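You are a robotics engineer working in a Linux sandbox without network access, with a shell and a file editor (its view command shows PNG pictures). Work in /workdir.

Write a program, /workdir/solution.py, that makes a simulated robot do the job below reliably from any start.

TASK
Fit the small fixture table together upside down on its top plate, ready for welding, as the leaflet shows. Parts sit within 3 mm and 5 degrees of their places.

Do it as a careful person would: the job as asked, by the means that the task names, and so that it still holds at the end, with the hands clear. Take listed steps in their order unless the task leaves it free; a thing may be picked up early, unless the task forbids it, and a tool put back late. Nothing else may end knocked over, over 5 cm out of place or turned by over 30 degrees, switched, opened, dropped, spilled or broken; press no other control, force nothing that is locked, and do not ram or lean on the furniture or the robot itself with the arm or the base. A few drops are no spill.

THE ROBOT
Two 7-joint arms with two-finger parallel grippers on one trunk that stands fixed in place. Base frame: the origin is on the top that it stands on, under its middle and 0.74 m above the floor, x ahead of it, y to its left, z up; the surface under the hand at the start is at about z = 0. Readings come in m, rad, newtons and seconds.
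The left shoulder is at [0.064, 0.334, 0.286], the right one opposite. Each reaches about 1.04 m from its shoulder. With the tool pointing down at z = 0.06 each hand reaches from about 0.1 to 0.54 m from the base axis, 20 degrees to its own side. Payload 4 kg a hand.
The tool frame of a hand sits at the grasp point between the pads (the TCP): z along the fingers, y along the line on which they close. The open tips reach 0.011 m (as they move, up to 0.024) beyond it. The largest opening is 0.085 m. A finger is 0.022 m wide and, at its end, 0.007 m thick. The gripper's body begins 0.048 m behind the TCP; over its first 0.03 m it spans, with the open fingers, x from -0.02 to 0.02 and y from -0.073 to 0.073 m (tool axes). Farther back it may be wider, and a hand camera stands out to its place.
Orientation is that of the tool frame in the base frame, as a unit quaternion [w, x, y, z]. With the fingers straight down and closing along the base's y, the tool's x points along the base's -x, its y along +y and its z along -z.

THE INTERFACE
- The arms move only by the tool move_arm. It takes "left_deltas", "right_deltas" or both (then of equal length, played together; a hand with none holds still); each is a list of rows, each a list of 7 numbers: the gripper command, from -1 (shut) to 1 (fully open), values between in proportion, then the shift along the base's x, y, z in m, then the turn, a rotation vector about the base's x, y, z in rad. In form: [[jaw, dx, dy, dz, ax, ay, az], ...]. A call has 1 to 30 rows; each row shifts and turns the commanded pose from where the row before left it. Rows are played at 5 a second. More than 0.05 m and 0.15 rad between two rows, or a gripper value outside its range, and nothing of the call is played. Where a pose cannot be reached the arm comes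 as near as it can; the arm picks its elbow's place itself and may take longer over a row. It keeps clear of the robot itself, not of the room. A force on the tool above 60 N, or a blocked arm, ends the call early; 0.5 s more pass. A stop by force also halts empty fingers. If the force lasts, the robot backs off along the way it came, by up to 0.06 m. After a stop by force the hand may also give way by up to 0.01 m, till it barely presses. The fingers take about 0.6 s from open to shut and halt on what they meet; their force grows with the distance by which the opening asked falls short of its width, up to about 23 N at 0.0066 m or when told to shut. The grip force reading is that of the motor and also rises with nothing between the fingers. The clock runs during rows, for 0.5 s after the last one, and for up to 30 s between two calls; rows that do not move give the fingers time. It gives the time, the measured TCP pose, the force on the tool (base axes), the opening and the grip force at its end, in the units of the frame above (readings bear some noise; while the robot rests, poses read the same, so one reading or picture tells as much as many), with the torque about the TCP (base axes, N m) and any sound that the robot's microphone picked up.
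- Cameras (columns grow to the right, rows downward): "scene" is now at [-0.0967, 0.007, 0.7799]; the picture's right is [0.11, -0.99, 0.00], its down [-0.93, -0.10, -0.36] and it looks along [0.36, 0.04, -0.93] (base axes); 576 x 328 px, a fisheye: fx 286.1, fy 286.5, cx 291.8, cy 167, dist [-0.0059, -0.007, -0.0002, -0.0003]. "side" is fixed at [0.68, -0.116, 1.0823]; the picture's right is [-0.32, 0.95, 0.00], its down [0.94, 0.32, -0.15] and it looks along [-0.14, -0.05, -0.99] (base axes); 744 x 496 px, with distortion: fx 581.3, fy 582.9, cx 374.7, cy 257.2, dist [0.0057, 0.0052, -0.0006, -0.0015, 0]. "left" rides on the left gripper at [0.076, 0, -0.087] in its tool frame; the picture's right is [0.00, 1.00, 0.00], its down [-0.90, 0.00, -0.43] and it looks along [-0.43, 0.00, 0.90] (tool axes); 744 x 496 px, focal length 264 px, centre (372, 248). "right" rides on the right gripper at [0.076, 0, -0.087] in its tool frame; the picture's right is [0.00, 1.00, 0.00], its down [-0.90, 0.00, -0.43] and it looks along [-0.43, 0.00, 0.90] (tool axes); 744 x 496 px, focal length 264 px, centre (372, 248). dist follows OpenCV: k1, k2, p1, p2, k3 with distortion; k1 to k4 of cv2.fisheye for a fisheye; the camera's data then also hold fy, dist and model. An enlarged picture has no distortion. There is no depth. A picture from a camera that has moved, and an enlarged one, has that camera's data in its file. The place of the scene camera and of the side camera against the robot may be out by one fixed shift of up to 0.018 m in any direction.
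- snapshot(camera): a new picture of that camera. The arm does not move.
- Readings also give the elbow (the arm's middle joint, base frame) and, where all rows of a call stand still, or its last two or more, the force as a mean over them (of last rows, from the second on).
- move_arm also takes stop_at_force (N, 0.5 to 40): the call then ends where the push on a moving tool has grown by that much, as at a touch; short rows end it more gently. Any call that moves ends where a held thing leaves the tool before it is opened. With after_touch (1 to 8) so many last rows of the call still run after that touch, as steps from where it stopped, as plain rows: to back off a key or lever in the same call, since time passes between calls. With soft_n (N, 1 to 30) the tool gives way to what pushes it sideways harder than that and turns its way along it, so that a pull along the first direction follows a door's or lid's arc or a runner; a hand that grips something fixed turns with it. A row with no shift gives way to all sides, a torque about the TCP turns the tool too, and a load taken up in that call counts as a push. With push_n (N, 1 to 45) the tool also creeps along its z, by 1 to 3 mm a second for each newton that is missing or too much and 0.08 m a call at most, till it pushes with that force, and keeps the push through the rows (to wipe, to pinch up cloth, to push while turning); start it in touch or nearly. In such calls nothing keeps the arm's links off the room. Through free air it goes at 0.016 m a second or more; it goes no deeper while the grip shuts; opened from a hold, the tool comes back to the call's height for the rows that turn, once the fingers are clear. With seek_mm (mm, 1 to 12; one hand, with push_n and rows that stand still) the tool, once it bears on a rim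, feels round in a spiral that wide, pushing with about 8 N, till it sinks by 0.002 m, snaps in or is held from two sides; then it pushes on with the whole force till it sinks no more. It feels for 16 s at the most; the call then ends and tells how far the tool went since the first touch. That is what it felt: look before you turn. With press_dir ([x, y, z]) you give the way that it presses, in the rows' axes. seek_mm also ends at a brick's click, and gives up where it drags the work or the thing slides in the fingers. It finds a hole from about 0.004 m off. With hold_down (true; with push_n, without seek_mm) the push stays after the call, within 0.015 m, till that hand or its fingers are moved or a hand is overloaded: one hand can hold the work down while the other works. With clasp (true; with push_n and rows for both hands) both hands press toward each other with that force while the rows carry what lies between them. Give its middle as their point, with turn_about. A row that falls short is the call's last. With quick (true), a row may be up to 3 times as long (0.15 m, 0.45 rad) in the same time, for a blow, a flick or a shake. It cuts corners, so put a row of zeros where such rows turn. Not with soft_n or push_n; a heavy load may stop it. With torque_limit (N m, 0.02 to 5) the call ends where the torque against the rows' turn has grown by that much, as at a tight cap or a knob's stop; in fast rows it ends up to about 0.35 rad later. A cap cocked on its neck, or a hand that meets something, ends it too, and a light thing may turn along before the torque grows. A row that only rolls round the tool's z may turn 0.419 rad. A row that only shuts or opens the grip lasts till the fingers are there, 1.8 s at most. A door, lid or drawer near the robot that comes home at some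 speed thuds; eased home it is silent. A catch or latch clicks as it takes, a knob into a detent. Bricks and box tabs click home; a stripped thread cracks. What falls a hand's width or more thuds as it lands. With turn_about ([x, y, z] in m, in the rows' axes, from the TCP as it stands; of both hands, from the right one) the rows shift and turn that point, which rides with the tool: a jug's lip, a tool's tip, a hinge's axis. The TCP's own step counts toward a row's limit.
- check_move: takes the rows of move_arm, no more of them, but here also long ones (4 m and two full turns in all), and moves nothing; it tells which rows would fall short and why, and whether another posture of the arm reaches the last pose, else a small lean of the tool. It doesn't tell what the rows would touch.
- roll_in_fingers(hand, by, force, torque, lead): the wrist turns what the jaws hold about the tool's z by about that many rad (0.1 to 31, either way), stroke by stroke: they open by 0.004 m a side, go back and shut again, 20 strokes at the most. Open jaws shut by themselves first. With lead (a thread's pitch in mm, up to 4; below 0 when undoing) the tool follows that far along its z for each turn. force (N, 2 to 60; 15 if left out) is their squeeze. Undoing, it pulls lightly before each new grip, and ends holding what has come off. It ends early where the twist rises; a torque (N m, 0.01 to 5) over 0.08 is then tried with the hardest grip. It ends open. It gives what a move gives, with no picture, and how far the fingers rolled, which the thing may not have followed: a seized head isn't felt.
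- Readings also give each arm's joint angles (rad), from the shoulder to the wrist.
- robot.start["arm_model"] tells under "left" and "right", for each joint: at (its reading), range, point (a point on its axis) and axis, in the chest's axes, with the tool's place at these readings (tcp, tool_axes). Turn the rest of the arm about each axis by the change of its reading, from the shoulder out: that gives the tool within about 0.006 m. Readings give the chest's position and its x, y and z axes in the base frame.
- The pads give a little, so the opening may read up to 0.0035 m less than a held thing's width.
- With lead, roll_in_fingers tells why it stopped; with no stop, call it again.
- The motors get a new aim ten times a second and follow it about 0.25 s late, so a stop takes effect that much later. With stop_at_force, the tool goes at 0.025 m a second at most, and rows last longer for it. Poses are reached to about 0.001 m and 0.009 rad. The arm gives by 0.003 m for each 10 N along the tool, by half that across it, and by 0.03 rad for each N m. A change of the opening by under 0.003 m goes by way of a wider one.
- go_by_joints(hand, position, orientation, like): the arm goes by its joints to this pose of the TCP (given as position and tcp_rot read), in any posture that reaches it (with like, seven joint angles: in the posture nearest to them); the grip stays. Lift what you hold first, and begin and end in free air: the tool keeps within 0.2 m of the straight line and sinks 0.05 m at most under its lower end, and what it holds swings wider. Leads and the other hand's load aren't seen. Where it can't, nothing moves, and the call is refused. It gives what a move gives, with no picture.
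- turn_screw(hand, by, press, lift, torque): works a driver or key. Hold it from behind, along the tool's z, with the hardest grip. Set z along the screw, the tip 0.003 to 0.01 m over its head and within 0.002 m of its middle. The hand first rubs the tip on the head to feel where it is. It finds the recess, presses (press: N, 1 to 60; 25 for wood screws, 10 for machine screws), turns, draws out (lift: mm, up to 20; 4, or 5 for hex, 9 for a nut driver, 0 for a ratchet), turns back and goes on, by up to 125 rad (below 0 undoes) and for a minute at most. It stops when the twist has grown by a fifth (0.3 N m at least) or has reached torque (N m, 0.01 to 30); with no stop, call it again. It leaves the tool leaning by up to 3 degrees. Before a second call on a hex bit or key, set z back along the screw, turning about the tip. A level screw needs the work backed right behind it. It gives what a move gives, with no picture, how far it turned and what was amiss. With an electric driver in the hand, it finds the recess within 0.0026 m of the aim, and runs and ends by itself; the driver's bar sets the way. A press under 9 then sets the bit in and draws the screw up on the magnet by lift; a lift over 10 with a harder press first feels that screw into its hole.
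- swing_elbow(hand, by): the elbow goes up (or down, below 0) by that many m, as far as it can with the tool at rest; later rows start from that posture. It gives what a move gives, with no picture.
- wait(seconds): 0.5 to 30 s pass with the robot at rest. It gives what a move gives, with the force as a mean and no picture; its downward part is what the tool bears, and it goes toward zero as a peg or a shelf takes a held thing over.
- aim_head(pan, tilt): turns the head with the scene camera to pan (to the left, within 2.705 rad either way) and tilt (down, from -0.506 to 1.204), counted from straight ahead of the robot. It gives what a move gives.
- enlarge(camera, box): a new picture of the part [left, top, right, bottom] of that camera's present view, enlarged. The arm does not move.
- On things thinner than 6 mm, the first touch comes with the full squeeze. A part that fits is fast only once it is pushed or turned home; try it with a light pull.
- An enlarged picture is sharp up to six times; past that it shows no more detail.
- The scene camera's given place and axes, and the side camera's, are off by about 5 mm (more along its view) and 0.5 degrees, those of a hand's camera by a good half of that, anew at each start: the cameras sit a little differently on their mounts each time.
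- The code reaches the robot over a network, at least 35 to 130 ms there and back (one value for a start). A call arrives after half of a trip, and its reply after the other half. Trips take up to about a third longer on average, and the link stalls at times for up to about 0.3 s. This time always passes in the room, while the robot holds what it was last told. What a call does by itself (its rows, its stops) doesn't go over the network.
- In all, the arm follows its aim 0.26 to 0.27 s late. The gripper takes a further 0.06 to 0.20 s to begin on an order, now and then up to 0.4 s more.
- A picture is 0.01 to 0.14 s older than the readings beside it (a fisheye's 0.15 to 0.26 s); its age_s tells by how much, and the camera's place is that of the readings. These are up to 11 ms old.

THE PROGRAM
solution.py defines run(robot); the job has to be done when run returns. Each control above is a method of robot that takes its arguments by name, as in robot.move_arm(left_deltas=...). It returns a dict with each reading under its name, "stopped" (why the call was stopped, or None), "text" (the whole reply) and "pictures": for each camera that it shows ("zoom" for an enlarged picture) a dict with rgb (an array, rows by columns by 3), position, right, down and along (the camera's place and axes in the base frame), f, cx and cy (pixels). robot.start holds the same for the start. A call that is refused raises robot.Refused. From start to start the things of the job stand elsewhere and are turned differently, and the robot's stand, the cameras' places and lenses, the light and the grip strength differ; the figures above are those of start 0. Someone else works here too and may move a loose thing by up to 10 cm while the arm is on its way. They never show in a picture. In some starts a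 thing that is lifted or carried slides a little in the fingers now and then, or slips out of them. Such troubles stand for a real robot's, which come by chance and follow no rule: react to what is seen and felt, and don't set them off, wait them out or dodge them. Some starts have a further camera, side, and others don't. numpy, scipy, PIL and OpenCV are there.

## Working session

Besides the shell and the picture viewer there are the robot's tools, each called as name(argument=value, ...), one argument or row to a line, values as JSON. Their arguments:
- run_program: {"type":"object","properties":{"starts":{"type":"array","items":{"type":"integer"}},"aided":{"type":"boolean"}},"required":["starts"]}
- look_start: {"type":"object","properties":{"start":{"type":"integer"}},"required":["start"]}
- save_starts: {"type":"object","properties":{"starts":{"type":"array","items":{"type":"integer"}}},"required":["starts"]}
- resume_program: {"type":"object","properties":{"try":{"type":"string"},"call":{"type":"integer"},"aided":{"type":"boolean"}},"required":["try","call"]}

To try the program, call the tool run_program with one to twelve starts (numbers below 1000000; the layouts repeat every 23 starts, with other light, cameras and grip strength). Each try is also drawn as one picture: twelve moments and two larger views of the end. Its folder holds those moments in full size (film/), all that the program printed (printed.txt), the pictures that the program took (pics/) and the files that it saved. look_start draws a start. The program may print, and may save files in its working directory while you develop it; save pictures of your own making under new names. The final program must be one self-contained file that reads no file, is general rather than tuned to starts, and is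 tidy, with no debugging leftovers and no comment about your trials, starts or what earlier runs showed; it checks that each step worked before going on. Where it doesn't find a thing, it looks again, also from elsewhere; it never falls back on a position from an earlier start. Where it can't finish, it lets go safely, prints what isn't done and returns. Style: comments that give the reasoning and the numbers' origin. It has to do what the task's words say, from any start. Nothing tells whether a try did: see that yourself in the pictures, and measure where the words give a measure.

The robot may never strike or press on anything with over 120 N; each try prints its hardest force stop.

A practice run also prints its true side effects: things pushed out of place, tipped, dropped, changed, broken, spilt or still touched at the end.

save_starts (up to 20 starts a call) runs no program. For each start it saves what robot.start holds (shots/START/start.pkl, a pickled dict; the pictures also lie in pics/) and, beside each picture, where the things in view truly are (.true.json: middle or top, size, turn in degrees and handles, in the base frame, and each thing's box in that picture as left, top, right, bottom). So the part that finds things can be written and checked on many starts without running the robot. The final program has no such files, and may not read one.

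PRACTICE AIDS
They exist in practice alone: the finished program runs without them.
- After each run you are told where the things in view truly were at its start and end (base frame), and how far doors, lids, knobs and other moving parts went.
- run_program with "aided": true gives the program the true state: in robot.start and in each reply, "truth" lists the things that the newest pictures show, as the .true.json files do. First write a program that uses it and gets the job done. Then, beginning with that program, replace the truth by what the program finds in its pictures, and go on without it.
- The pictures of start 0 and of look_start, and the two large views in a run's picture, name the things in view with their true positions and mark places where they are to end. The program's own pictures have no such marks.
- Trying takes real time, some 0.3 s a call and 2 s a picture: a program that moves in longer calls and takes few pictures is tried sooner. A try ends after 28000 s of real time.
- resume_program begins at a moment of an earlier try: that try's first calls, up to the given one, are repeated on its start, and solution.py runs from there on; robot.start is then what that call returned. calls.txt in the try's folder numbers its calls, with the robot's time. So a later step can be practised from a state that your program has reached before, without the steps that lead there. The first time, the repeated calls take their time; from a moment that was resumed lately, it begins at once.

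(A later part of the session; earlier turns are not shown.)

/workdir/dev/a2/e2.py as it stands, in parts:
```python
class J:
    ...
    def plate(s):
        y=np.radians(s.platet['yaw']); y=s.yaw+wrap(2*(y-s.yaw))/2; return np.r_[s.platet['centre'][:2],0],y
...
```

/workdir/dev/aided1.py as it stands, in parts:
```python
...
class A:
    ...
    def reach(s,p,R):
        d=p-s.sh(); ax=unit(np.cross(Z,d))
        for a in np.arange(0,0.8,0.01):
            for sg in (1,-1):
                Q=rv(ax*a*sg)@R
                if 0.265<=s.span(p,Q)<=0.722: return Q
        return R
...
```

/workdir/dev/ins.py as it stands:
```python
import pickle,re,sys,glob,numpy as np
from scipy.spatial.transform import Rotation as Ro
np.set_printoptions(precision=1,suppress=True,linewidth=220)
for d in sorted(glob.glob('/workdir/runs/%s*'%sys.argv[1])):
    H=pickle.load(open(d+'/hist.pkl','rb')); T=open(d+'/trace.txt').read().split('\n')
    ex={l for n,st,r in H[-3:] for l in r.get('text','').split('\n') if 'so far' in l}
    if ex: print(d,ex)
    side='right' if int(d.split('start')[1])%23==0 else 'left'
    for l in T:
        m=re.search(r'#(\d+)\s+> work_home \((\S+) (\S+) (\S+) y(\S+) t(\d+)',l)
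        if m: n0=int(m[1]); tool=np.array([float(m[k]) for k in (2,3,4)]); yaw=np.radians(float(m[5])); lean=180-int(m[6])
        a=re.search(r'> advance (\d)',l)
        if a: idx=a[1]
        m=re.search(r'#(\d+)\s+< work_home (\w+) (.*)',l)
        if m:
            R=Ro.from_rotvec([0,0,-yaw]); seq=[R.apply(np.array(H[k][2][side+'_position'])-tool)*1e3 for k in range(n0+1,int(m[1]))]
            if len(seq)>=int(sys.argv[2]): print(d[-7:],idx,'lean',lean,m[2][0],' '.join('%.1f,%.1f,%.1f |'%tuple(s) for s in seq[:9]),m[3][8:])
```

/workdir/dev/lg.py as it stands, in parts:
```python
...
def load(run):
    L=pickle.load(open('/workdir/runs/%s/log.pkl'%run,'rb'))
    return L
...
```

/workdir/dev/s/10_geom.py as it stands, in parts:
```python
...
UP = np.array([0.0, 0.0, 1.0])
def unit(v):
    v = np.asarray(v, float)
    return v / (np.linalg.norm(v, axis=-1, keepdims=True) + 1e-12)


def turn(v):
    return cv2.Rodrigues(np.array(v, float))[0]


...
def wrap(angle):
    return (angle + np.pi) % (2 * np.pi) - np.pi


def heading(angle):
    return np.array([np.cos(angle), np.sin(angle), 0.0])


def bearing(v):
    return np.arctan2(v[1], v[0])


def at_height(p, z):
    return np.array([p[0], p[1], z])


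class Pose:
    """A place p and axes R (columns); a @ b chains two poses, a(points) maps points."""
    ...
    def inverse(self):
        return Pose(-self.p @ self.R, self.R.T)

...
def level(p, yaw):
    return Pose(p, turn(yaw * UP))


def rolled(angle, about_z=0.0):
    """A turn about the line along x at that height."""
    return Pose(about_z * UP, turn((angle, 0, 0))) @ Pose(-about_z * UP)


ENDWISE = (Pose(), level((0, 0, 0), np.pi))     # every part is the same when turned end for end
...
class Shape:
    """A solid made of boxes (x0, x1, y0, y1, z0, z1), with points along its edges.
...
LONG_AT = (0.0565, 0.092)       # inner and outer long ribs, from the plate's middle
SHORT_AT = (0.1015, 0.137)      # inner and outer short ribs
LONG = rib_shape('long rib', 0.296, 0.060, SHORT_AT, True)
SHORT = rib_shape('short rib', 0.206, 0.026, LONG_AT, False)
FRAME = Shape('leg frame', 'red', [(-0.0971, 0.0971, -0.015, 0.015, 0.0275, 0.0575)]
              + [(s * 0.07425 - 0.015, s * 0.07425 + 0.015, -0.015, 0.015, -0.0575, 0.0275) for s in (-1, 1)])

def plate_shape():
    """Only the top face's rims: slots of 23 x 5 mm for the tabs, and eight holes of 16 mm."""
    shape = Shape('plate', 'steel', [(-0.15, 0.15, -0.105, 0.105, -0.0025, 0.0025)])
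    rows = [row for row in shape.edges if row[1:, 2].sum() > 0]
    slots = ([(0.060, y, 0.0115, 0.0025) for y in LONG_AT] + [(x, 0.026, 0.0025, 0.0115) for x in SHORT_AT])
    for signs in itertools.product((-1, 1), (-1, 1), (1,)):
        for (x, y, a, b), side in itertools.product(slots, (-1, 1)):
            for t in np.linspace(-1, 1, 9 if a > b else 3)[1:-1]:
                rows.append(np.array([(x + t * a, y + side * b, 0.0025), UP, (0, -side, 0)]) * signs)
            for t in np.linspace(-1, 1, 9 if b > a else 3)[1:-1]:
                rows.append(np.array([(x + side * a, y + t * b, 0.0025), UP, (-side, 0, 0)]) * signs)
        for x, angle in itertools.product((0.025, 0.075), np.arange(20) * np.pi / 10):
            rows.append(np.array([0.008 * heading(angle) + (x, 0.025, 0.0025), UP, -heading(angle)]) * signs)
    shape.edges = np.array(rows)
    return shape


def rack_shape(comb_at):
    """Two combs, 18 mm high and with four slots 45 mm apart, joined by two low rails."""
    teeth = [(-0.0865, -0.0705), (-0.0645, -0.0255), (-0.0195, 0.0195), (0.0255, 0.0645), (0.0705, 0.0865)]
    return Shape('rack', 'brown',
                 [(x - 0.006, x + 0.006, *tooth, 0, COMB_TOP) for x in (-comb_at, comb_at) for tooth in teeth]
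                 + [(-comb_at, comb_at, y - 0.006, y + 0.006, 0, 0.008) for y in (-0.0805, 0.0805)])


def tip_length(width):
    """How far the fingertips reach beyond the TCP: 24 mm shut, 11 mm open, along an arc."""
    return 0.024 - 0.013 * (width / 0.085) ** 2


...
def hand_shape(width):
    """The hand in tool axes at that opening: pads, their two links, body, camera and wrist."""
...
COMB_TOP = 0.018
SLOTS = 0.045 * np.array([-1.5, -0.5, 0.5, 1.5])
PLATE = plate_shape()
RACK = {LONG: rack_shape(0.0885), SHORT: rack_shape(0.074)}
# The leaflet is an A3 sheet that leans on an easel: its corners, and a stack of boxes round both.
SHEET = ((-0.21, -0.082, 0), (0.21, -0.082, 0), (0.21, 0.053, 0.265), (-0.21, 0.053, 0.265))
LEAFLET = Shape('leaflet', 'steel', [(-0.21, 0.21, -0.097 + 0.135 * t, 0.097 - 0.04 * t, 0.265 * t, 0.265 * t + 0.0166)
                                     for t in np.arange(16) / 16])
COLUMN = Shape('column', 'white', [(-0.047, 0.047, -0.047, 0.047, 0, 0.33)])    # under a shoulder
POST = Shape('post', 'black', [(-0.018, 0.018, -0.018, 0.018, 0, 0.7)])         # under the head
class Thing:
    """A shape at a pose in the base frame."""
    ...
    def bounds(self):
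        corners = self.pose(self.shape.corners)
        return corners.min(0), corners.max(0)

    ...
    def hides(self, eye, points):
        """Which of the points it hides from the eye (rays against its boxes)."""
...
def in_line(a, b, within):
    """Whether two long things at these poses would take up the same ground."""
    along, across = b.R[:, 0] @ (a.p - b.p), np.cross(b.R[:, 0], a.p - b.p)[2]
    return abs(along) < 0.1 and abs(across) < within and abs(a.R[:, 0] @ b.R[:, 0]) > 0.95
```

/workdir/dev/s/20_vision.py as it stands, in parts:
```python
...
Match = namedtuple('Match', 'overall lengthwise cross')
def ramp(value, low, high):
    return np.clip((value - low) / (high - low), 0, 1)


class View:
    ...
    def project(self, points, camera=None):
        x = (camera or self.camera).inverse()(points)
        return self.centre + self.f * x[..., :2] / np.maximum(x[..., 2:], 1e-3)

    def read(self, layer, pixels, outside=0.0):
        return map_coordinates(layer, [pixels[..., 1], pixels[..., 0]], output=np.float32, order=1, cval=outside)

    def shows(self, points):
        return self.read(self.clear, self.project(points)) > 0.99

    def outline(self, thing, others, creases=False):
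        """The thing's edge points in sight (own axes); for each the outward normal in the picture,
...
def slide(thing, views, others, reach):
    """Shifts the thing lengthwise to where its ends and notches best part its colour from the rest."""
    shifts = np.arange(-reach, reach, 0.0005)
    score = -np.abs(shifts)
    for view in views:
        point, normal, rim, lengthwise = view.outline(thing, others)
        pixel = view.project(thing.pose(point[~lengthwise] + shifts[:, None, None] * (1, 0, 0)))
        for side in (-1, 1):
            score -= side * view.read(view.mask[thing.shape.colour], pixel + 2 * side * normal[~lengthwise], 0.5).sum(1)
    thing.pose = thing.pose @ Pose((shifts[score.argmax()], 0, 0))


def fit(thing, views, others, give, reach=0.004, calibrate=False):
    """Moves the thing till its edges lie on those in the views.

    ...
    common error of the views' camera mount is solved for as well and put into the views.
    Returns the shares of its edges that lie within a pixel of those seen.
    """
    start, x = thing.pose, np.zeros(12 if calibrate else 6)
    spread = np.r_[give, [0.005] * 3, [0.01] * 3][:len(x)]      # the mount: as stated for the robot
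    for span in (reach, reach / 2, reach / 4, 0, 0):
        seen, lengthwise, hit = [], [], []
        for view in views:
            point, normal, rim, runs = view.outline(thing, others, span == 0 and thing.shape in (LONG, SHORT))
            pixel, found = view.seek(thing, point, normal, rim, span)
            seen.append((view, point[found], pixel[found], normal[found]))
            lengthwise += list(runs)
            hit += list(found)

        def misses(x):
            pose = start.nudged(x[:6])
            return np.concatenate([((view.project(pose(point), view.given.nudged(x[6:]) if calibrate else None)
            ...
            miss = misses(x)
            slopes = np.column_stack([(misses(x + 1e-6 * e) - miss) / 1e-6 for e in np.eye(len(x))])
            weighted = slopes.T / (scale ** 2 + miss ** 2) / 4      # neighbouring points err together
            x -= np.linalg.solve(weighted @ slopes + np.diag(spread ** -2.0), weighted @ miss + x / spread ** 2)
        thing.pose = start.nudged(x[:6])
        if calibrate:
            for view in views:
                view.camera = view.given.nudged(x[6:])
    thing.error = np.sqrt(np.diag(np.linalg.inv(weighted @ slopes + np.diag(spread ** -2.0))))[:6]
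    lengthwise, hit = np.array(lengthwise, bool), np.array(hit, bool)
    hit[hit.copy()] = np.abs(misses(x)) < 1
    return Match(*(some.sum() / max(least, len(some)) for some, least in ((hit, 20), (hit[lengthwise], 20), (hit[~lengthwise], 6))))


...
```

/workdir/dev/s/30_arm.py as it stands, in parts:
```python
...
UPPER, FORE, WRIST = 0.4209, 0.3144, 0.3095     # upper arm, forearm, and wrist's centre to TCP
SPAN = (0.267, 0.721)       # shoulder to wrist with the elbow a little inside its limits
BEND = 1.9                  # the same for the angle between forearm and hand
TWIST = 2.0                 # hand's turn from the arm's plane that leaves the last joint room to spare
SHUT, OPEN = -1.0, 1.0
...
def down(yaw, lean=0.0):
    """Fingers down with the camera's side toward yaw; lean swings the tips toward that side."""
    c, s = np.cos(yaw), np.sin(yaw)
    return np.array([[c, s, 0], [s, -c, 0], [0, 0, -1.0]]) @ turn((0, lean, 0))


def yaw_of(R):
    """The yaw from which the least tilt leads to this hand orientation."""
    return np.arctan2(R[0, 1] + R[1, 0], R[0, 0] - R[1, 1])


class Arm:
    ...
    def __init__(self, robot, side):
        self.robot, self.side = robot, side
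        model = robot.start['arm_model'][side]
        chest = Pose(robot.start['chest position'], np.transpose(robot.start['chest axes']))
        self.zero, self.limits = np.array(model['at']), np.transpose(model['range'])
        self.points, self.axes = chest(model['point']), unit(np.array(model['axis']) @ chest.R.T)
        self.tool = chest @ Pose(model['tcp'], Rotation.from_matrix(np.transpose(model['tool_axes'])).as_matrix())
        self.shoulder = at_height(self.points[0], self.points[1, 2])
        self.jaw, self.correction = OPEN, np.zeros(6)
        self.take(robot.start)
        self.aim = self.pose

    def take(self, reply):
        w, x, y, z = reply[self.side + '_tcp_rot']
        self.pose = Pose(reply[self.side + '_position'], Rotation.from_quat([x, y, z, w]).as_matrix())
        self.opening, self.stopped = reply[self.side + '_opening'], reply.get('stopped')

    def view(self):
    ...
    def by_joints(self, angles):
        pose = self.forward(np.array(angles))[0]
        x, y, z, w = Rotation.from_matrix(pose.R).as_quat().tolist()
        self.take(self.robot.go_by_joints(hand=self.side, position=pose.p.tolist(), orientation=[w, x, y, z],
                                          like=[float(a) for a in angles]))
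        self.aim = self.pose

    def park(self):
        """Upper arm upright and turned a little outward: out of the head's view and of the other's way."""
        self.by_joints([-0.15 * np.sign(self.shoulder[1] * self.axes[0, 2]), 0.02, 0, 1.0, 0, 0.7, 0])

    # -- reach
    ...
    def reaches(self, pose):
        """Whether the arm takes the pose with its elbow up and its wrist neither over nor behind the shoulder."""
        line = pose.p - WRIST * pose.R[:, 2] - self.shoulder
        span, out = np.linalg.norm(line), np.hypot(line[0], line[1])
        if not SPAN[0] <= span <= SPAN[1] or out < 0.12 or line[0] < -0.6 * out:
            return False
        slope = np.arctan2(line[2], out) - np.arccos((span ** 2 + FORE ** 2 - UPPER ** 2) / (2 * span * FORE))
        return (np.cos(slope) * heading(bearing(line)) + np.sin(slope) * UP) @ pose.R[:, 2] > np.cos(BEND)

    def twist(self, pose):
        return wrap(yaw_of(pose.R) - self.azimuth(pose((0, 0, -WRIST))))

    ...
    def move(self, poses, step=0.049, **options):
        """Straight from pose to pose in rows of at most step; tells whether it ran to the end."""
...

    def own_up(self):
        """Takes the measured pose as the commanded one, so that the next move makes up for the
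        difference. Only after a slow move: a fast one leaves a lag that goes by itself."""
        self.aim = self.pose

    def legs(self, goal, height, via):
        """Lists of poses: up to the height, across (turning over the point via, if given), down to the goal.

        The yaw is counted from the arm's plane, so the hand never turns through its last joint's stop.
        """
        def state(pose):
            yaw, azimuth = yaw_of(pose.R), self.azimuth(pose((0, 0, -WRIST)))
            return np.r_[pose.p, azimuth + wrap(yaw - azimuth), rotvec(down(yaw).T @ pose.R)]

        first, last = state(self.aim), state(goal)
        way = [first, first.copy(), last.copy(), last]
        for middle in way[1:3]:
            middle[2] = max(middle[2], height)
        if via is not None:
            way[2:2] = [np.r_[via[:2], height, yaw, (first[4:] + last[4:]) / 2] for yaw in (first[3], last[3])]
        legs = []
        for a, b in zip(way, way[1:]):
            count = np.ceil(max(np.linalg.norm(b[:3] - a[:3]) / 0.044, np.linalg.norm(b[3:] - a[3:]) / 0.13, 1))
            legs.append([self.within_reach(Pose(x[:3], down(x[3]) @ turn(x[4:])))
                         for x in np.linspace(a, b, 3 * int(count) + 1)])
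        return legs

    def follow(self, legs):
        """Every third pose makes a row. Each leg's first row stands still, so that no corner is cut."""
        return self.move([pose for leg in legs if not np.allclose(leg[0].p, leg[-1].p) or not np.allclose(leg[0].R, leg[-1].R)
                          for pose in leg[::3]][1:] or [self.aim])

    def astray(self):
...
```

```bash
cd /workdir; python dev/ins.py 018 1 | awk '{print $1,$2,$4,$5,$0}' | python -c "
import sys,re,collections,numpy as np
D=collections.defaultdict(list)
for l in sys.stdin:
    w=l.split()
    if len(w)<5 or w[3]!='T': continue
    seq=re.findall(r'(-?[\d.]+),(-?[\d.]+),(-?[\d.]+) \|',l)
    D[w[1]].append((int(w[2]),len(seq),[float(x) for x in seq[0]],[float(x) for x in seq[-1]]))
for k in sorted(D): print(k,' '.join('L%d n%d %.1f>%.1f,%.1f,%.1f;'%(a,n,f[2],*e) for a,n,f,e in D[k]))
"; grep -A8 '> work_home' runs/017_start7/trace.txt | sed -n 15,32p | cut -c1-150
```

```text
0 L0 n1 -1.0>0.3,1.0,-1.0; L0 n3 3.1>-0.4,-0.6,-0.5; L0 n2 2.9>-0.3,0.8,-0.4; L0 n2 2.8>0.4,0.7,-0.2; L0 n3 3.8>-1.0,-0.6,-0.1; L0 n6 3.8>-1.6,1.3,-0.7; L0 n1 -0.8>0.4,0.4,-0.8; L0 n1 0.4>-0.3,0.4,0.4; L0 n1 -0.3>0.0,0.4,-0.3; L0 n1 0.1>0.2,0.7,0.1;
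1 L0 n5 4.1>-1.1,0.6,-0.5; L0 n1 -0.6>0.1,-0.7,-0.6; L9 n2 2.7>-0.3,1.0,-0.8; L0 n1 -0.1>0.4,-0.2,-0.1; L0 n2 2.8>-0.7,0.4,-0.4; L6 n1 -0.7>-0.5,0.9,-0.7; L0 n1 -0.6>0.1,-0.4,-0.6; L0 n4 3.6>-0.2,0.5,0.0; L0 n1 0.2>-0.0,0.5,0.2;
2 L0 n1 -0.5>-1.3,1.1,-0.5; L0 n1 -0.6>0.6,-0.4,-0.6; L20 n2 2.4>-0.4,0.3,0.1; L0 n1 0.0>0.2,0.2,0.0; L0 n5 4.2>-1.3,-0.4,-0.3; L20 n5 2.6>-0.3,-0.2,-0.4; L0 n1 -0.5>0.2,-0.1,-0.5; L0 n5 3.5>-0.3,-0.1,0.2; L0 n2 4.6>-0.2,0.9,0.9;
3 L0 n5 4.1>-1.1,0.8,0.8; L20 n1 -0.9>-0.2,0.1,-0.9; L0 n1 -0.6>1.2,-0.2,-0.6; L23 n1 -0.6>-0.3,0.0,-0.6; L17 n1 -0.6>0.3,-0.1,-0.6; L23 n2 3.6>-0.6,0.6,0.8; L23 n6 2.7>-0.9,1.0,-0.5;
4 L0 n1 -0.2>0.1,-0.0,-0.2; L3 n3 10.2>-1.5,0.8,-0.2; L3 n1 -0.3>-0.3,0.4,-0.3; L3 n1 0.1>-0.1,-0.4,0.1; L0 n1 -0.5>-0.4,0.0,-0.5; L3 n2 3.0>-0.4,0.2,-0.4;
5 L0 n3 15.0>-0.4,0.1,-0.2; L9 n1 -0.3>0.0,0.0,-0.3; L9 n1 -0.2>-0.1,0.3,-0.2; L9 n1 -0.1>-0.3,0.6,-0.1; L9 n1 -1.0>0.5,0.3,-1.0;
6 L0 n1 -0.6>-1.0,-0.1,-0.6; L11 n1 -0.3>-0.5,0.4,-0.3; L10 n2 3.2>0.0,0.9,-0.2; L11 n1 -0.1>0.9,0.7,-0.1; L11 n1 -0.6>-0.7,-0.5,-0.6;
7 L3 n8 17.7>-1.1,0.4,0.7; L0 n5 3.2>-1.1,-0.4,-0.1; L12 n1 -0.1>-0.1,0.6,-0.1; L11 n1 -0.4>-0.5,-0.1,-0.4; L12 n1 -0.9>0.1,-0.4,-0.9;
8 L0 n1 0.1>-0.3,-0.4,0.1; L0 n1 -0.1>-0.1,0.0,-0.1; L0 n1 0.2>0.3,-0.8,0.2; L0 n1 0.2>0.4,0.5,0.2; L0 n1 0.7>1.3,-0.3,0.7;
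9 L0 n1 0.0>-0.0,-1.3,0.0; L11 n1 0.6>0.4,0.1,0.6; L11 n1 0.2>-0.4,-0.1,0.2; L0 n1 0.1>0.1,0.2,0.1; L14 n1 -0.4>0.9,0.5,-0.4;
 126.3 c9 #70    > let_go 0.02
 133.6 c9 #75     picture 13
 133.6 c9 #75    < track_plate True 1.00 0.99 plate@(0.4133 0.2232 0.0025 y45.0 t0) vs truth [-0.4  0.6 -0.5] yaw -0.0 tilt 0.0/0 [0.8 0.6 7. ]
 133.6 c9 #75    > check_parts x1
 133.6 c10 #75   > advance 2
--
 167.4 c11 #97     > work_home (0.4841 0.1635 0.0337 y45.1 t180) 3
 169.7 c11 #99        move ['stop_at_force'] pos-aim [-0.6 -0.8  5.7] z 36.4 F [-0.7  0.7 -3.1] o 3.9 stopped in row 3 (left hand): the force  
 170.9 c11 #100        move ['push_n'] pos-aim [-0.5 -2.3  0.1] z 36.5 F [-3.  -0.6  3.1] o 3.9  
 172.4 c11 #101        move ['push_n'] pos-aim [-0.4  0.5  0. ] z 36.5 F [-4.1  3.7  3.3] o 3.9  
 173.8 c11 #102        move ['push_n'] pos-aim [-0.8 -2.4  0. ] z 36.5 F [-4.4 -0.6  2.4] o 3.9  
 175.7 c11 #103        move ['push_n'] pos-aim [0.8 2.2 0. ] z 36.5 F [-0.8  6.5  4.1] o 3.9  
 177.3 c11 #104        move ['push_n'] pos-aim [ 0.  -1.2 -2.6] z 33.9 F [-2.1 -1.3 -3.2] o 3.9  
 177.3 c11 #104     < work_home True vs truth [ 1.6 -0.5 -0.9] yaw 0.0 tilt 0.3/0
 177.3 c11 #104    < seat True 
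--
 204.2 c12 #121     > work_home (0.3535 0.2933 0.0333 y45.0 t180) 2
 206.4 c12 #123        move ['stop_at_force'] pos-aim [-0.3  0.1  5.8] z 36.1 F [-0.2 -0.8 -3.2] o 3.9 stopped in row 3 (left hand): the force  
```

```bash
cd /workdir; cp -r dev/s dev/s_old2; python - <<'E'
def sub(path,old,new,count=1):
    s=open(path).read(); assert s.count(old)>=1,(path,old); open(path,'w').write(s.replace(old,new,count))
g='/workdir/dev/s/10_geom.py'
sub(g,'''def plate_shape():''','''def row_shape(rib):
    """Four ribs as they stand in a full rack."""
    row = Shape(rib.name, rib.colour, [box + [[0], [y], [0]] for y in SLOTS for box in rib.boxes])
    row.edges = np.concatenate([rib.edges + np.outer((1, 0, 0), (0, y, 0)) for y in SLOTS])
    return row


def plate_shape():''')
sub(g,'''RACK = {LONG: rack_shape(0.0885), SHORT: rack_shape(0.074)}
''','''RACK = {LONG: rack_shape(0.0885), SHORT: rack_shape(0.074)}
ROW = {LONG: row_shape(LONG), SHORT: row_shape(SHORT)}
''')
sub(g,'''LEAFLET = Shape('leaflet', 'steel', [(-0.21, 0.21, -0.097 + 0.135 * t, 0.097 - 0.04 * t, 0.265 * t, 0.265 * t + 0.0166)
                                     for t in np.arange(16) / 16])''','''LEAFLET = Shape('leaflet', 'steel', [(-0.21, 0.21, -0.097 + 0.51 * z, 0.097 - 0.15 * z, z, z + 0.0166)
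                                     for z in 0.0166 * np.arange(16)])''')

v='/workdir/dev/s/20_vision.py'
sub(v,'''    """Shifts the thing lengthwise to where its ends and notches best part its colour from the rest."""
    shifts = np.arange(-reach, reach, 0.0005)
    score = -np.abs(shifts)
    for view in views:
        point, normal, rim, lengthwise = view.outline(thing, others)
        pixel = view.project(thing.pose(point[~lengthwise] + shifts[:, None, None] * (1, 0, 0)))
        for side in (-1, 1):
            score -= side * view.read(view.mask[thing.shape.colour], pixel + 2 * side * normal[~lengthwise], 0.5).sum(1)
''','''    """Shifts the thing lengthwise to where its ends and notches best part its colour from the rest.

    On the plate all is steel, so a step in brightness counts too (in full from 30 grey levels).
    """
    shifts = np.arange(-reach, reach, 0.0005)
    score = -np.abs(shifts)
    for view in views:
        point, normal, _, lengthwise = view.outline(thing, others)
        pixel = view.project(thing.pose(point[~lengthwise] + shifts[:, None, None] * (1, 0, 0)))
        out, mask, green = normal[~lengthwise], view.mask[thing.shape.colour], view.rgb[..., 1]
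        score += (view.read(mask, pixel - 2 * out, 0.5) - view.read(mask, pixel + 2 * out, 0.5)).sum(1)
        score += ramp(np.abs(view.read(green, pixel - out) - view.read(green, pixel + out)), 0, 30).sum(1)
''')
sub(v,'''span == 0 and thing.shape in (LONG, SHORT))''','''span == 0 and 'rib' in thing.shape.name)''')
sub(v,'''    thing.error = np.sqrt(np.diag(np.linalg.inv(weighted @ slopes + np.diag(spread ** -2.0))))[:6]
''','')
sub(v,'''    return Match(*(some.sum() / max(least, len(some)) for some, least in ((hit, 20), (hit[lengthwise], 20), (hit[~lengthwise], 6))))''',
'''    groups = (hit, 20), (hit[lengthwise], 20), (hit[~lengthwise], 6)        # fewer points than that prove little
    return Match(*(some.sum() / max(least, len(some)) for some, least in groups))''')

a='/workdir/dev/s/30_arm.py'
sub(a,'''TWIST = 2.0 ''','''RECLINE = 0.2               # how far the upper arm may lean back: what is behind the robot is not seen
TWIST = 2.0 ''')
sub(a,'''        self.jaw, self.correction = OPEN, np.zeros(6)
''','''        self.jaw, self.correction = OPEN, np.zeros(6)
        self.fence = None       # a pose whose +y side the wrist keeps out of
''')
sub(a,'''        self.opening, self.stopped = reply[self.side + '_opening'], reply.get('stopped')
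''','''        self.elbow, self.force = np.array(reply[self.side + '_elbow']), np.array(reply[self.side + '_contact_force'])
        self.opening, self.stopped = reply[self.side + '_opening'], reply.get('stopped')
''')
sub(a,'''        """Upper arm upright and turned a little outward: out of the head's view and of the other's way."""
        self.by_joints([-0.15 * np.sign(self.shoulder[1] * self.axes[0, 2]), 0.02, 0, 1.0, 0, 0.7, 0])
''','''        """Upper arm upright and the hand high: out of the head's view and of the other arm's way."""
        self.by_joints([-0.15 * np.sign(self.shoulder[1] * self.axes[0, 2]), 0.02, 0, 1.0, 0, 0.7, 0])

    def raise_elbow(self):
        """The elbow drifts round the line from shoulder to wrist; swung far out it could meet a wall."""
        line, out = unit(self.pose((0, 0, -WRIST)) - self.shoulder), self.elbow - self.shoulder
        out = out - line * (line @ out)
        drop = np.linalg.norm(out) * np.hypot(line[0], line[1]) - out[2]
        if drop > 0.025:
            self.take(self.robot.swing_elbow(hand=self.side, by=float(drop)))
''')
sub(a,'''        line = pose.p - WRIST * pose.R[:, 2] - self.shoulder
        span, out = np.linalg.norm(line), np.hypot(line[0], line[1])
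        if not SPAN[0] <= span <= SPAN[1] or out < 0.12 or line[0] < -0.6 * out:
            return False
        slope = np.arctan2(line[2], out) - np.arccos((span ** 2 + FORE ** 2 - UPPER ** 2) / (2 * span * FORE))
        return (np.cos(slope) * heading(bearing(line)) + np.sin(slope) * UP) @ pose.R[:, 2] > np.cos(BEND)
''','''        wrist = pose.p - WRIST * pose.R[:, 2]
        line = wrist - self.shoulder
        span, out = np.linalg.norm(line), np.hypot(line[0], line[1])
        if (not SPAN[0] <= span <= SPAN[1] or out < 0.12 or line[0] < -0.6 * out
                or (self.fence and (wrist - self.fence.p) @ self.fence.R[:, 1] > 0)):
            return False
        slope = np.arctan2(line[2], out)
        upper = slope + np.arccos((span ** 2 + UPPER ** 2 - FORE ** 2) / (2 * span * UPPER))
        fore = slope - np.arccos((span ** 2 + FORE ** 2 - UPPER ** 2) / (2 * span * FORE))
        bend = (np.cos(fore) * heading(bearing(line)) + np.sin(fore) * UP) @ pose.R[:, 2]
        return upper < np.pi / 2 + RECLINE and bend > np.cos(BEND)
''')
sub(a,'''    def own_up(self):''','''    def rub(self, point, push):
        """Slides the hand level to over the point at 5 mm a second, pressing down with push."""
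        self.move([Pose(at_height(point, self.aim.p[2]), self.aim.R)], step=0.001, push_n=push, press_dir=[0, 0, -1])

    def own_up(self):''')
sub(a,'''        """Lists of poses: up to the height, across (turning over the point via, if given), down to the goal.
''','''        """Lists of poses: up to the height, across by the points via (turning over the last), down to the goal.
''')
sub(a,'''        if via is not None:
            way[2:2] = [np.r_[via[:2], height, yaw, (first[4:] + last[4:]) / 2] for yaw in (first[3], last[3])]
''','''        stages = [(point, first[3]) for point in via] + [(point, last[3]) for point in via[-1:]]
        way[2:2] = [np.r_[point[:2], height, yaw, (first[4:] + last[4:]) / 2] for point, yaw in stages]
''')
sub(a,'''        return self.move([pose for leg in legs if not np.allclose(leg[0].p, leg[-1].p) or not np.allclose(leg[0].R, leg[-1].R)
                          for pose in leg[::3]][1:] or [self.aim])
''','''        legs = [leg for leg in legs if not (np.allclose(leg[0].p, leg[-1].p) and np.allclose(leg[0].R, leg[-1].R))]
        self.move([pose for leg in legs for pose in leg[::3]][1:] or [self.aim])
''')
E
cat > dev/s/40_plan.py <<'E'
# ---------------------------------------------------------------- planning

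# The leaflet's steps 2 to 6: each part's place in the plate's axes. Seated ribs have their tabs
# 4 mm deep in the 5 mm plate; the frames stand on it, between the inner and the outer short rib.
PLACES = ([(LONG, level((0, s * y, 0.0185), 0)) for y in LONG_AT for s in (-1, 1)]
          + [(SHORT, level((s * x, 0, 0.0185), np.pi / 2)) for x in SHORT_AT for s in (-1, 1)]
          + [(FRAME, level((s * np.mean(SHORT_AT), 0, 0.06), np.pi / 2)) for s in (-1, 1)])
STANDS = {LONG: 0.024, SHORT: 0.024, FRAME: 0.0575}     # height of the middle, in a rack or on the bench
MIDDLE = {LONG: 0.002, SHORT: 0.002, FRAME: 0.0425}     # the middle of the bar that is gripped, in own axes
# The TCP in the part's axes: 31 mm of a rib and all of a frame's bar lie between the pads. On ribs
# it is 8 mm toward the camera, whose weight then rests on the part's middle.
GRIP = {LONG: (0.008, 0, 0.013), SHORT: (0.008, 0, 0.013), FRAME: (0, 0, 0.0455)}
WIDE = {LONG: 0.021, SHORT: 0.021, FRAME: 0.051}        # opening to come down over a part
SLACK = 0.035       # a part that slides farther than this in the fingers has left them
RUN_UP = 0.045      # the last of the way to a grip goes straight along the fingers
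# What the hand fills above a rib while it takes or fits it, in the rib's axes.
HEADROOM = Shape('headroom', None, [(-0.05, 0.05, -0.068, 0.068, 0.06, 0.2)])

# kind: 'top', 'side' or 'face'; pose: the part as it will lie between the pads; tool: the TCP in
# its axes; start: the TCP before the fingers shut, with the opening width.
Grip = namedtuple('Grip', 'kind cost pose tool start width')
Plan = namedtuple('Plan', 'part grip goal')


def lies_flat(part):
    return abs(part.pose.R[2, 1]) > 0.5


class Scene:
    """What is known of the bench, and the choice of grips, ways and places on it."""

    def __init__(self, arm, plate):
        self.arm, self.plate = arm, plate
        self.loose, self.fitted = [], {}        # parts yet to fit; parts fitted, by their index in PLACES
        self.racks = {}
        self.fixed = [Thing(COLUMN, Pose(arm.shoulder * (1, s, 0))) for s in (-1, 1)] + [Thing(POST, Pose())]
        self.ground = []                        # the views that show where the bench is bare

    def parts(self, shape=None):
        return [part for part in (*self.loose, *self.fitted.values()) if shape in (None, part.shape)]

    def things(self, *but):
        return [thing for thing in (self.plate, *self.parts(), *self.racks.values(), *self.fixed) if thing not in but]

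    def missing(self, shape):
        return sum(kind is shape for kind, _ in PLACES) - len(self.parts(shape))

    def forget(self, part):
        self.loose = [other for other in self.loose if other is not part]
        self.fitted = {index: other for index, other in self.fitted.items() if other is not part}

    def place(self, index):
        return self.plate.pose @ PLACES[index][1]

    def slots(self, shape):
        return [self.racks[shape].pose @ Pose((0, y, STANDS[shape])) for y in SLOTS]

    def stands(self, part):
        """Whether a frame stands on the bench, or a rib in its rack (where it has 9 degrees of play)."""
        height, (pitch, _, upright) = part.pose.p[2], part.pose.R[2]
        if abs(height - STANDS[part.shape]) > 0.002 or abs(pitch) > 0.02 or upright < 0.975:
            return False
        return part.shape is FRAME or any(in_line(part.pose, slot, 0.006) for slot in self.slots(part.shape))

    def room(self, thing, *but, enough=0.03):
        """The least gap between the thing and all else. Tall things get 4 mm more: they meet the
        hand's body and wrist, whose places are less sure than the fingers'."""
        gaps = [thing.gap(other, enough + 0.004) - 0.004 * (other.shape in (FRAME, LEAFLET))
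                for other in self.things(*but)]
        return min(thing.bounds()[0][2], *gaps)

    def hand_fits(self, width, pose, *but):
        """Whether the hand can come to the pose along its fingers, with the arm's own 1.2 mm to spare."""
        return all(self.room(Thing(hand_shape(width), pose @ Pose(-back * UP)), *but, enough=0.002) > 0.0012
                   for back in np.linspace(0, RUN_UP, 4))

    # -- ways

    def route(self, goal, load, floor):
        """The lowest way for the hand that passes everything by 10 mm; failing that, the roomiest.

        load is the held part in tool axes, or None. It is taken to hang as low as a slide could leave it,
        and may be turned over the plate, where its ends have the most room.
        """
        arm, hand = self.arm, hand_shape(round(max(self.arm.opening, 0.0425 * (self.arm.jaw + 1)), 3))
        vias = [[]]
        if load and abs(wrap(yaw_of(goal.R) - yaw_of(arm.aim.R))) > 0.3:
            along = heading(yaw_of(arm.aim.R))
            points = [self.plate.pose((0, y, 0)) for y in (0, -0.03, 0.03)]
            vias += [[p] for p in points] + [[arm.aim.p + along * (along @ (p - arm.aim.p)), p] for p in points]
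        best, found = 0.001, None
        for height, via in itertools.product(np.arange(max(floor, min(arm.aim.p[2], goal.p[2])), 0.45, 0.015), vias):
            legs, gap = arm.legs(goal, height, via), 0.01
            for pose in itertools.chain(*legs[1:-1]):
                gap = min(gap, self.room(Thing(hand, pose), enough=0.01))
                if load:
                    gap = min(gap, self.room(Thing(load.shape, pose @ load.pose + (0.01 - SLACK) * UP), enough=0.01))
                if gap <= best:
                    break
            else:
                best, found = gap + 1e-4, legs
                if best > 0.01:
                    break
        return found

    # -- grips

    def top_grips(self, part):
        """Grips on the two faces, from the top edge.

        A lean in the part's plane keeps the pads flat on it and brings near and far places within reach.
        A rib may also be tipped by the shutting fingers: within its play if it stands in the rack, and by
        up to 40 degrees if it lies with its top edge free, so that one finger gets under it.
        """
        shape, pose, pivot = part.shape, part.pose, -0.016
        leans, tips, racked = np.arange(-0.4, 0.41, 0.05), [0], shape is not FRAME and self.stands(part)
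        if racked:
            pivot, tips = COMB_TOP - 0.003 - STANDS[shape], np.arange(-0.15, 0.151, 0.01)
            pose = level(pose((0, 0, pivot)), bearing(pose.R[:, 0])) + -pivot * UP
        elif shape is not FRAME:
            leans, tips = leans[::2], np.arange(-0.7, 0.71, 0.1)
        for end, lean, tip in itertools.product(ENDWISE, leans, tips):
            tipped = pose @ end @ rolled(tip, pivot)
            # A steep scoop is 6 mm shallower, or the lower finger would meet the bench under the rack.
            tool = Pose(GRIP[shape], down(0, lean)) + 0.006 * (abs(tip) > 0.45) * UP
            width = round(WIDE[shape] + 0.013 * abs(tip), 3)
            edge = (tipped.inverse() @ part.pose)((0, 0, shape.high[2]))[1]
            aside = np.sign(edge) * max(0, abs(edge) - (width / 2 - shape.high[1] - 0.002))
            cost = 2 * abs(lean) + 10 * abs(tip) + 20 * max(0, abs(tip) - 0.12) * racked
            yield Grip('top', cost, tipped, tool, tipped @ (tool + (0, aside, 0)), width)

    def side_grips(self, part):
        """Grips across the bar of a part that lies on its side; on a rib only the fingertips get hold."""
        shape = part.shape
        if shape is FRAME:
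            widths, bite, tips, shifts = [WIDE[FRAME]], 0.025, [0], (0, -0.025, 0.025)
        else:       # the shifts stay clear of the tabs
            widths, bite, tips = (0.044, 0.041), 0.002, (0, -0.1, 0.1, -0.2, 0.2)
            shifts = (0, -0.03, 0.03) if shape is LONG else (0,)
        for end, width, lean, tip, shift in itertools.product(ENDWISE, widths, np.arange(-3, 4) / 10, tips, shifts):
            tipped = part.pose @ end @ rolled(tip, MIDDLE[shape])
            side = np.sign(tipped.R[2, 1])
            tool = Pose((shift, side * (shape.high[1] - bite + tip_length(width)), MIDDLE[shape]),
                        turn((-side * np.pi / 2, 0, 0)) @ down(0, lean))
            cost = 6 * abs(lean) + 10 * abs(tip) + 40 * abs(shift) + 400 * (widths[0] - width)
            yield Grip('side', cost, tipped, tool, tipped @ tool, width)

    def face_grips(self, rib):
        """The two fingertips 4 mm over a flat rib's face, and 50 mm apart along it so that it keeps its bearing."""
        for end, lean, shift in itertools.product(ENDWISE, np.arange(-5, 6) / 10, (0, -0.008, 0.008)):
            pose = rib.pose @ end
            side = np.sign(pose.R[2, 1])
            tip = Pose((0, 0.006 * side, MIDDLE[rib.shape] + shift),
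                       turn((-side * np.pi / 2, 0, 0)) @ down(np.pi / 2, lean))
            tool = tip @ Pose((0.011 * np.sign(lean), 0, -tip_length(0.05)))     # leaning, its lower edge touches
            yield Grip('face', 6 * abs(lean) + 100 * abs(shift), pose, tool, pose @ tool, 0.05)

    def grips(self, part, kind):
        return {'top': self.top_grips, 'side': self.side_grips, 'face': self.face_grips}[kind](part)

    def can_take(self, part, grip, *but):
        """Whether the hand gets to the grip, at most 56 degrees from upright, without touching anything."""
        return (grip.start.R[2, 2] < -0.56 and self.arm.reaches(grip.start)
                and self.arm.reaches(grip.pose @ grip.tool + 0.02 * UP)
                and self.hand_fits(grip.width, grip.start, part, *but)
                and Thing(hand_shape(grip.width), grip.start).gap(part, 0.002) > 0.001)

    def plan(self, part, grips, goals, *but):
        """The first of the goals that one of the grips can take the part to, with the easiest such grip."""
        arm, grips = self.arm, sorted(grips, key=lambda grip: grip.cost)
        can_take = functools.cache(lambda k: self.can_take(part, grips[k], *but))
        grips = grips[next(filter(can_take, range(len(grips))), len(grips)):]
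        can_take.cache_clear()
        for goal in goals if grips else ():
            options = []
            for (k, grip), end in itertools.product(enumerate(grips), ENDWISE):
                put = goal @ end @ grip.tool
                if put.R[2, 2] < 0.05 and arm.reaches(put) and arm.reaches(put + 0.04 * UP):
                    twists = np.abs([arm.twist(grip.start), arm.twist(put), arm.twist(Pose(put.p, grip.start.R))])
                    options.append((grip.cost + 0.1 * twists.sum() + 5 * max(0, twists.max() - TWIST), k, goal @ end))
            for _, k, end in sorted(options, key=lambda option: option[0]):
                if can_take(k) and self.hand_fits(grips[k].width, end @ grips[k].tool, part, *but):
                    return Plan(part, grips[k], end)
        return None

    # -- places

    def lying_on(self, part, pose):
        """The other loose parts that are at that pose of the part, or over it."""
        return [other for other in self.loose if other is not part
                and any(Thing(part.shape, pose + rise * UP).gap(other, 0.002) < 0.001 for rise in np.arange(4) * 0.02)]

    def in_the_way(self, thing, margin):
        """Whether the thing is where the hand will be for one of the ribs that are left."""
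        poses = [self.place(index) for index, (shape, _) in enumerate(PLACES)
                 if index not in self.fitted and shape is not FRAME]
        poses += [part.pose for part in self.loose if part.shape is not FRAME]
        return any(Thing(HEADROOM, pose).gap(thing) < margin for pose in poses)

    def spots(self, part, *but):
        """Poses in which a frame can stand, or a rib lie, on bare bench and in nobody's way; the nearest first."""
        stance = Pose(STANDS[FRAME] * UP) if part.shape is FRAME else Pose(0.002 * UP) @ rolled(np.pi / 2)
        steps, base = np.arange(-0.45, 0.451, 0.015), bearing(self.plate.pose.R[:, 0])
        x, y, yaw = (grid.ravel() for grid in np.meshgrid(steps, steps, base + np.arange(6) * np.pi / 6))
        middle = np.column_stack([part.pose.p[0] + x, part.pose.p[1] + y, np.zeros(len(x))])
        along, across = (np.column_stack([np.cos(a), np.sin(a), np.zeros(len(a))]) for a in (yaw, yaw + np.pi / 2))
        keep = np.argsort(np.hypot(x, y) + 0.015 * np.abs(wrap(2 * (yaw - bearing(part.pose.R[:, 0])))))
        for a, b in itertools.product((-1.03, -0.5, 0.5, 1.03), (-0.032, 0.032)):       # all round its foot
            points = middle[keep] + a * part.shape.high[0] * along[keep] + b * across[keep]
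            keep = keep[np.any([view.shows(points) & (view.read(view.wood, view.project(points)) > 0.5)
                                for view in self.ground], axis=0)]
        for k in keep:
            spot = Thing(part.shape, level(middle[k], yaw[k]) @ stance)
            if (self.arm.reaches(Pose(spot.pose(GRIP[part.shape]), down(0))) and not self.in_the_way(spot, 0.014)
                    and all(spot.gap(other) > 0.02 for other in self.things(part, *but))):
                yield spot.pose

    def homes(self, part):
        """Where a part can wait upright: a frame on the bench, a rib in its rack next to the others."""
        if part.shape is FRAME:
            return self.spots(part)
        slots = [slot for slot in self.slots(part.shape) if not self.lying_on(part, slot)]
        return sorted(slots, key=lambda slot: -np.linalg.norm(slot.p - self.plate.pose.p))

    def beds(self, rib, goal, *but):
        """Poses in which a rib can lie flat on a rack's combs and be scooped up from there."""
        for rack, y, way, side in itertools.product(self.racks.values(), (0, 0.022, 0.04, 0.05), (-1, 1), (-1, 1)):
            bed = Thing(rib.shape, rack.pose @ Pose((0, way * y, COMB_TOP + 0.002)) @ rolled(side * np.pi / 2))
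            if (all(bed.gap(other) > 0.009 for other in self.things(rib, rack, *but))
                    and self.plan(bed, self.top_grips(bed), [goal], rib, *but)):
                yield bed.pose

    def clearings(self, rib):
        """Poses to which a flat rib can be dragged so that the fingers get at both its edges.

        3 mm higher, it is clear of what it lies on but not of the plate's rim or a rail. The poses
        that may be missed by 4 mm come first.
        """
        along = heading(bearing(rib.pose.R[:, 0]))
        lanes = []
        for lengthwise, side in itertools.product((0, -0.04, 0.04), (-1, 1)):
            lane, way = [], side * np.cross(UP, along) + lengthwise / 0.02 * along
            for distance in np.arange(0.002, 0.06, 0.002):
                moved = Thing(rib.shape, rib.pose + distance * way)
                if self.room(Thing(rib.shape, moved.pose + 0.003 * UP), rib, enough=0.001) < 0.0003 * (distance > 0.003):
                    break
                if any(self.can_take(moved, grip, rib) for grip in self.side_grips(moved) if grip.cost < 2.5):
                    lane.append(moved.pose)
                if len(lane) == 7:
                    break
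            if lane:
                lanes.append((min(len(lane), 5), -np.linalg.norm(lane[0].p - rib.pose.p), lane[len(lane) // 2]))
        return [pose for *_, pose in sorted(lanes, key=lambda lane: lane[:2], reverse=True)]

    # -- what to do next

    def plan_aside(self, part):
        """A plan to get a part out of the way: upright if that can be done, else flat on the bench."""
        plan = self.plan(part, self.top_grips(part), self.homes(part))
        if plan or not lies_flat(part):
            return plan
        return self.plan(part, self.side_grips(part), self.spots(part))

    def plan_toward(self, part, goal, *but):
        """A plan to take the part to the goal, or else a step toward a lie in which its top can be gripped."""
        blocking = [other for other in self.lying_on(part, goal) if other not in but]
        plan = self.plan(part, self.top_grips(part), [goal], *but, *blocking)
        if plan or not lies_flat(part):
            return None if blocking else plan
        if part.shape is FRAME:
            return self.plan(part, self.side_grips(part), self.spots(part, *but), *but)
        if not any(self.can_take(part, grip, *but) for grip in self.side_grips(part)):
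            return None if but else self.plan(part, self.face_grips(part), self.clearings(part))
        plan = self.plan(part, self.side_grips(part), self.beds(part, goal, *but), *but)
        # While the racks have no room for a bed it waits, but not on the work or on other parts.
        on_work = any(part.gap(other) < 0.002 for other in (self.plate, *self.parts()) if other not in (part, *but))
        return plan or (self.plan(part, self.side_grips(part), self.spots(part, *but), *but) if on_work else None)

    def next_plan(self, index):
        """The next move toward filling that place."""
        shape, goal = PLACES[index][0], self.place(index)
        for frame in self.loose if shape is not FRAME else ():
            if frame.shape is FRAME and (not self.stands(frame) or self.in_the_way(frame, 0.006)):
                plan = self.plan_aside(frame)
                if plan:
                    return plan

        def order(part):        # uncovered parts first, of those the fallen ones, then the nearest
            line = part.pose(np.linspace(-1, 1, 60)[:, None] * (part.shape.high[0], 0, 0) + MIDDLE[shape] * UP)
            covered = any(other.hides(part.pose.p + 10 * UP, line).any() for other in self.loose if other is not part)
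            return covered, self.stands(part), np.linalg.norm(part.pose.p - self.plate.pose.p)

        parts = sorted((part for part in self.loose if part.shape is shape), key=order)
        for part in parts:
            plan = self.plan_toward(part, goal)
            if plan:
                return plan
        # Another part may lie on the place, or too close for the fingers: then that one has to go first.
        movable = self.loose + [part for part in self.fitted.values() if part.shape is shape]
        for part, other in itertools.product(parts, movable):
            near = other is not part and (part.gap(other, 0.1) < 0.1 or Thing(shape, goal).gap(other, 0.1) < 0.1)
            plan = near and self.plan_toward(part, goal, other) and self.plan_aside(other)
            if plan:
                return plan
        return None
E
```

```text
(no output)
```

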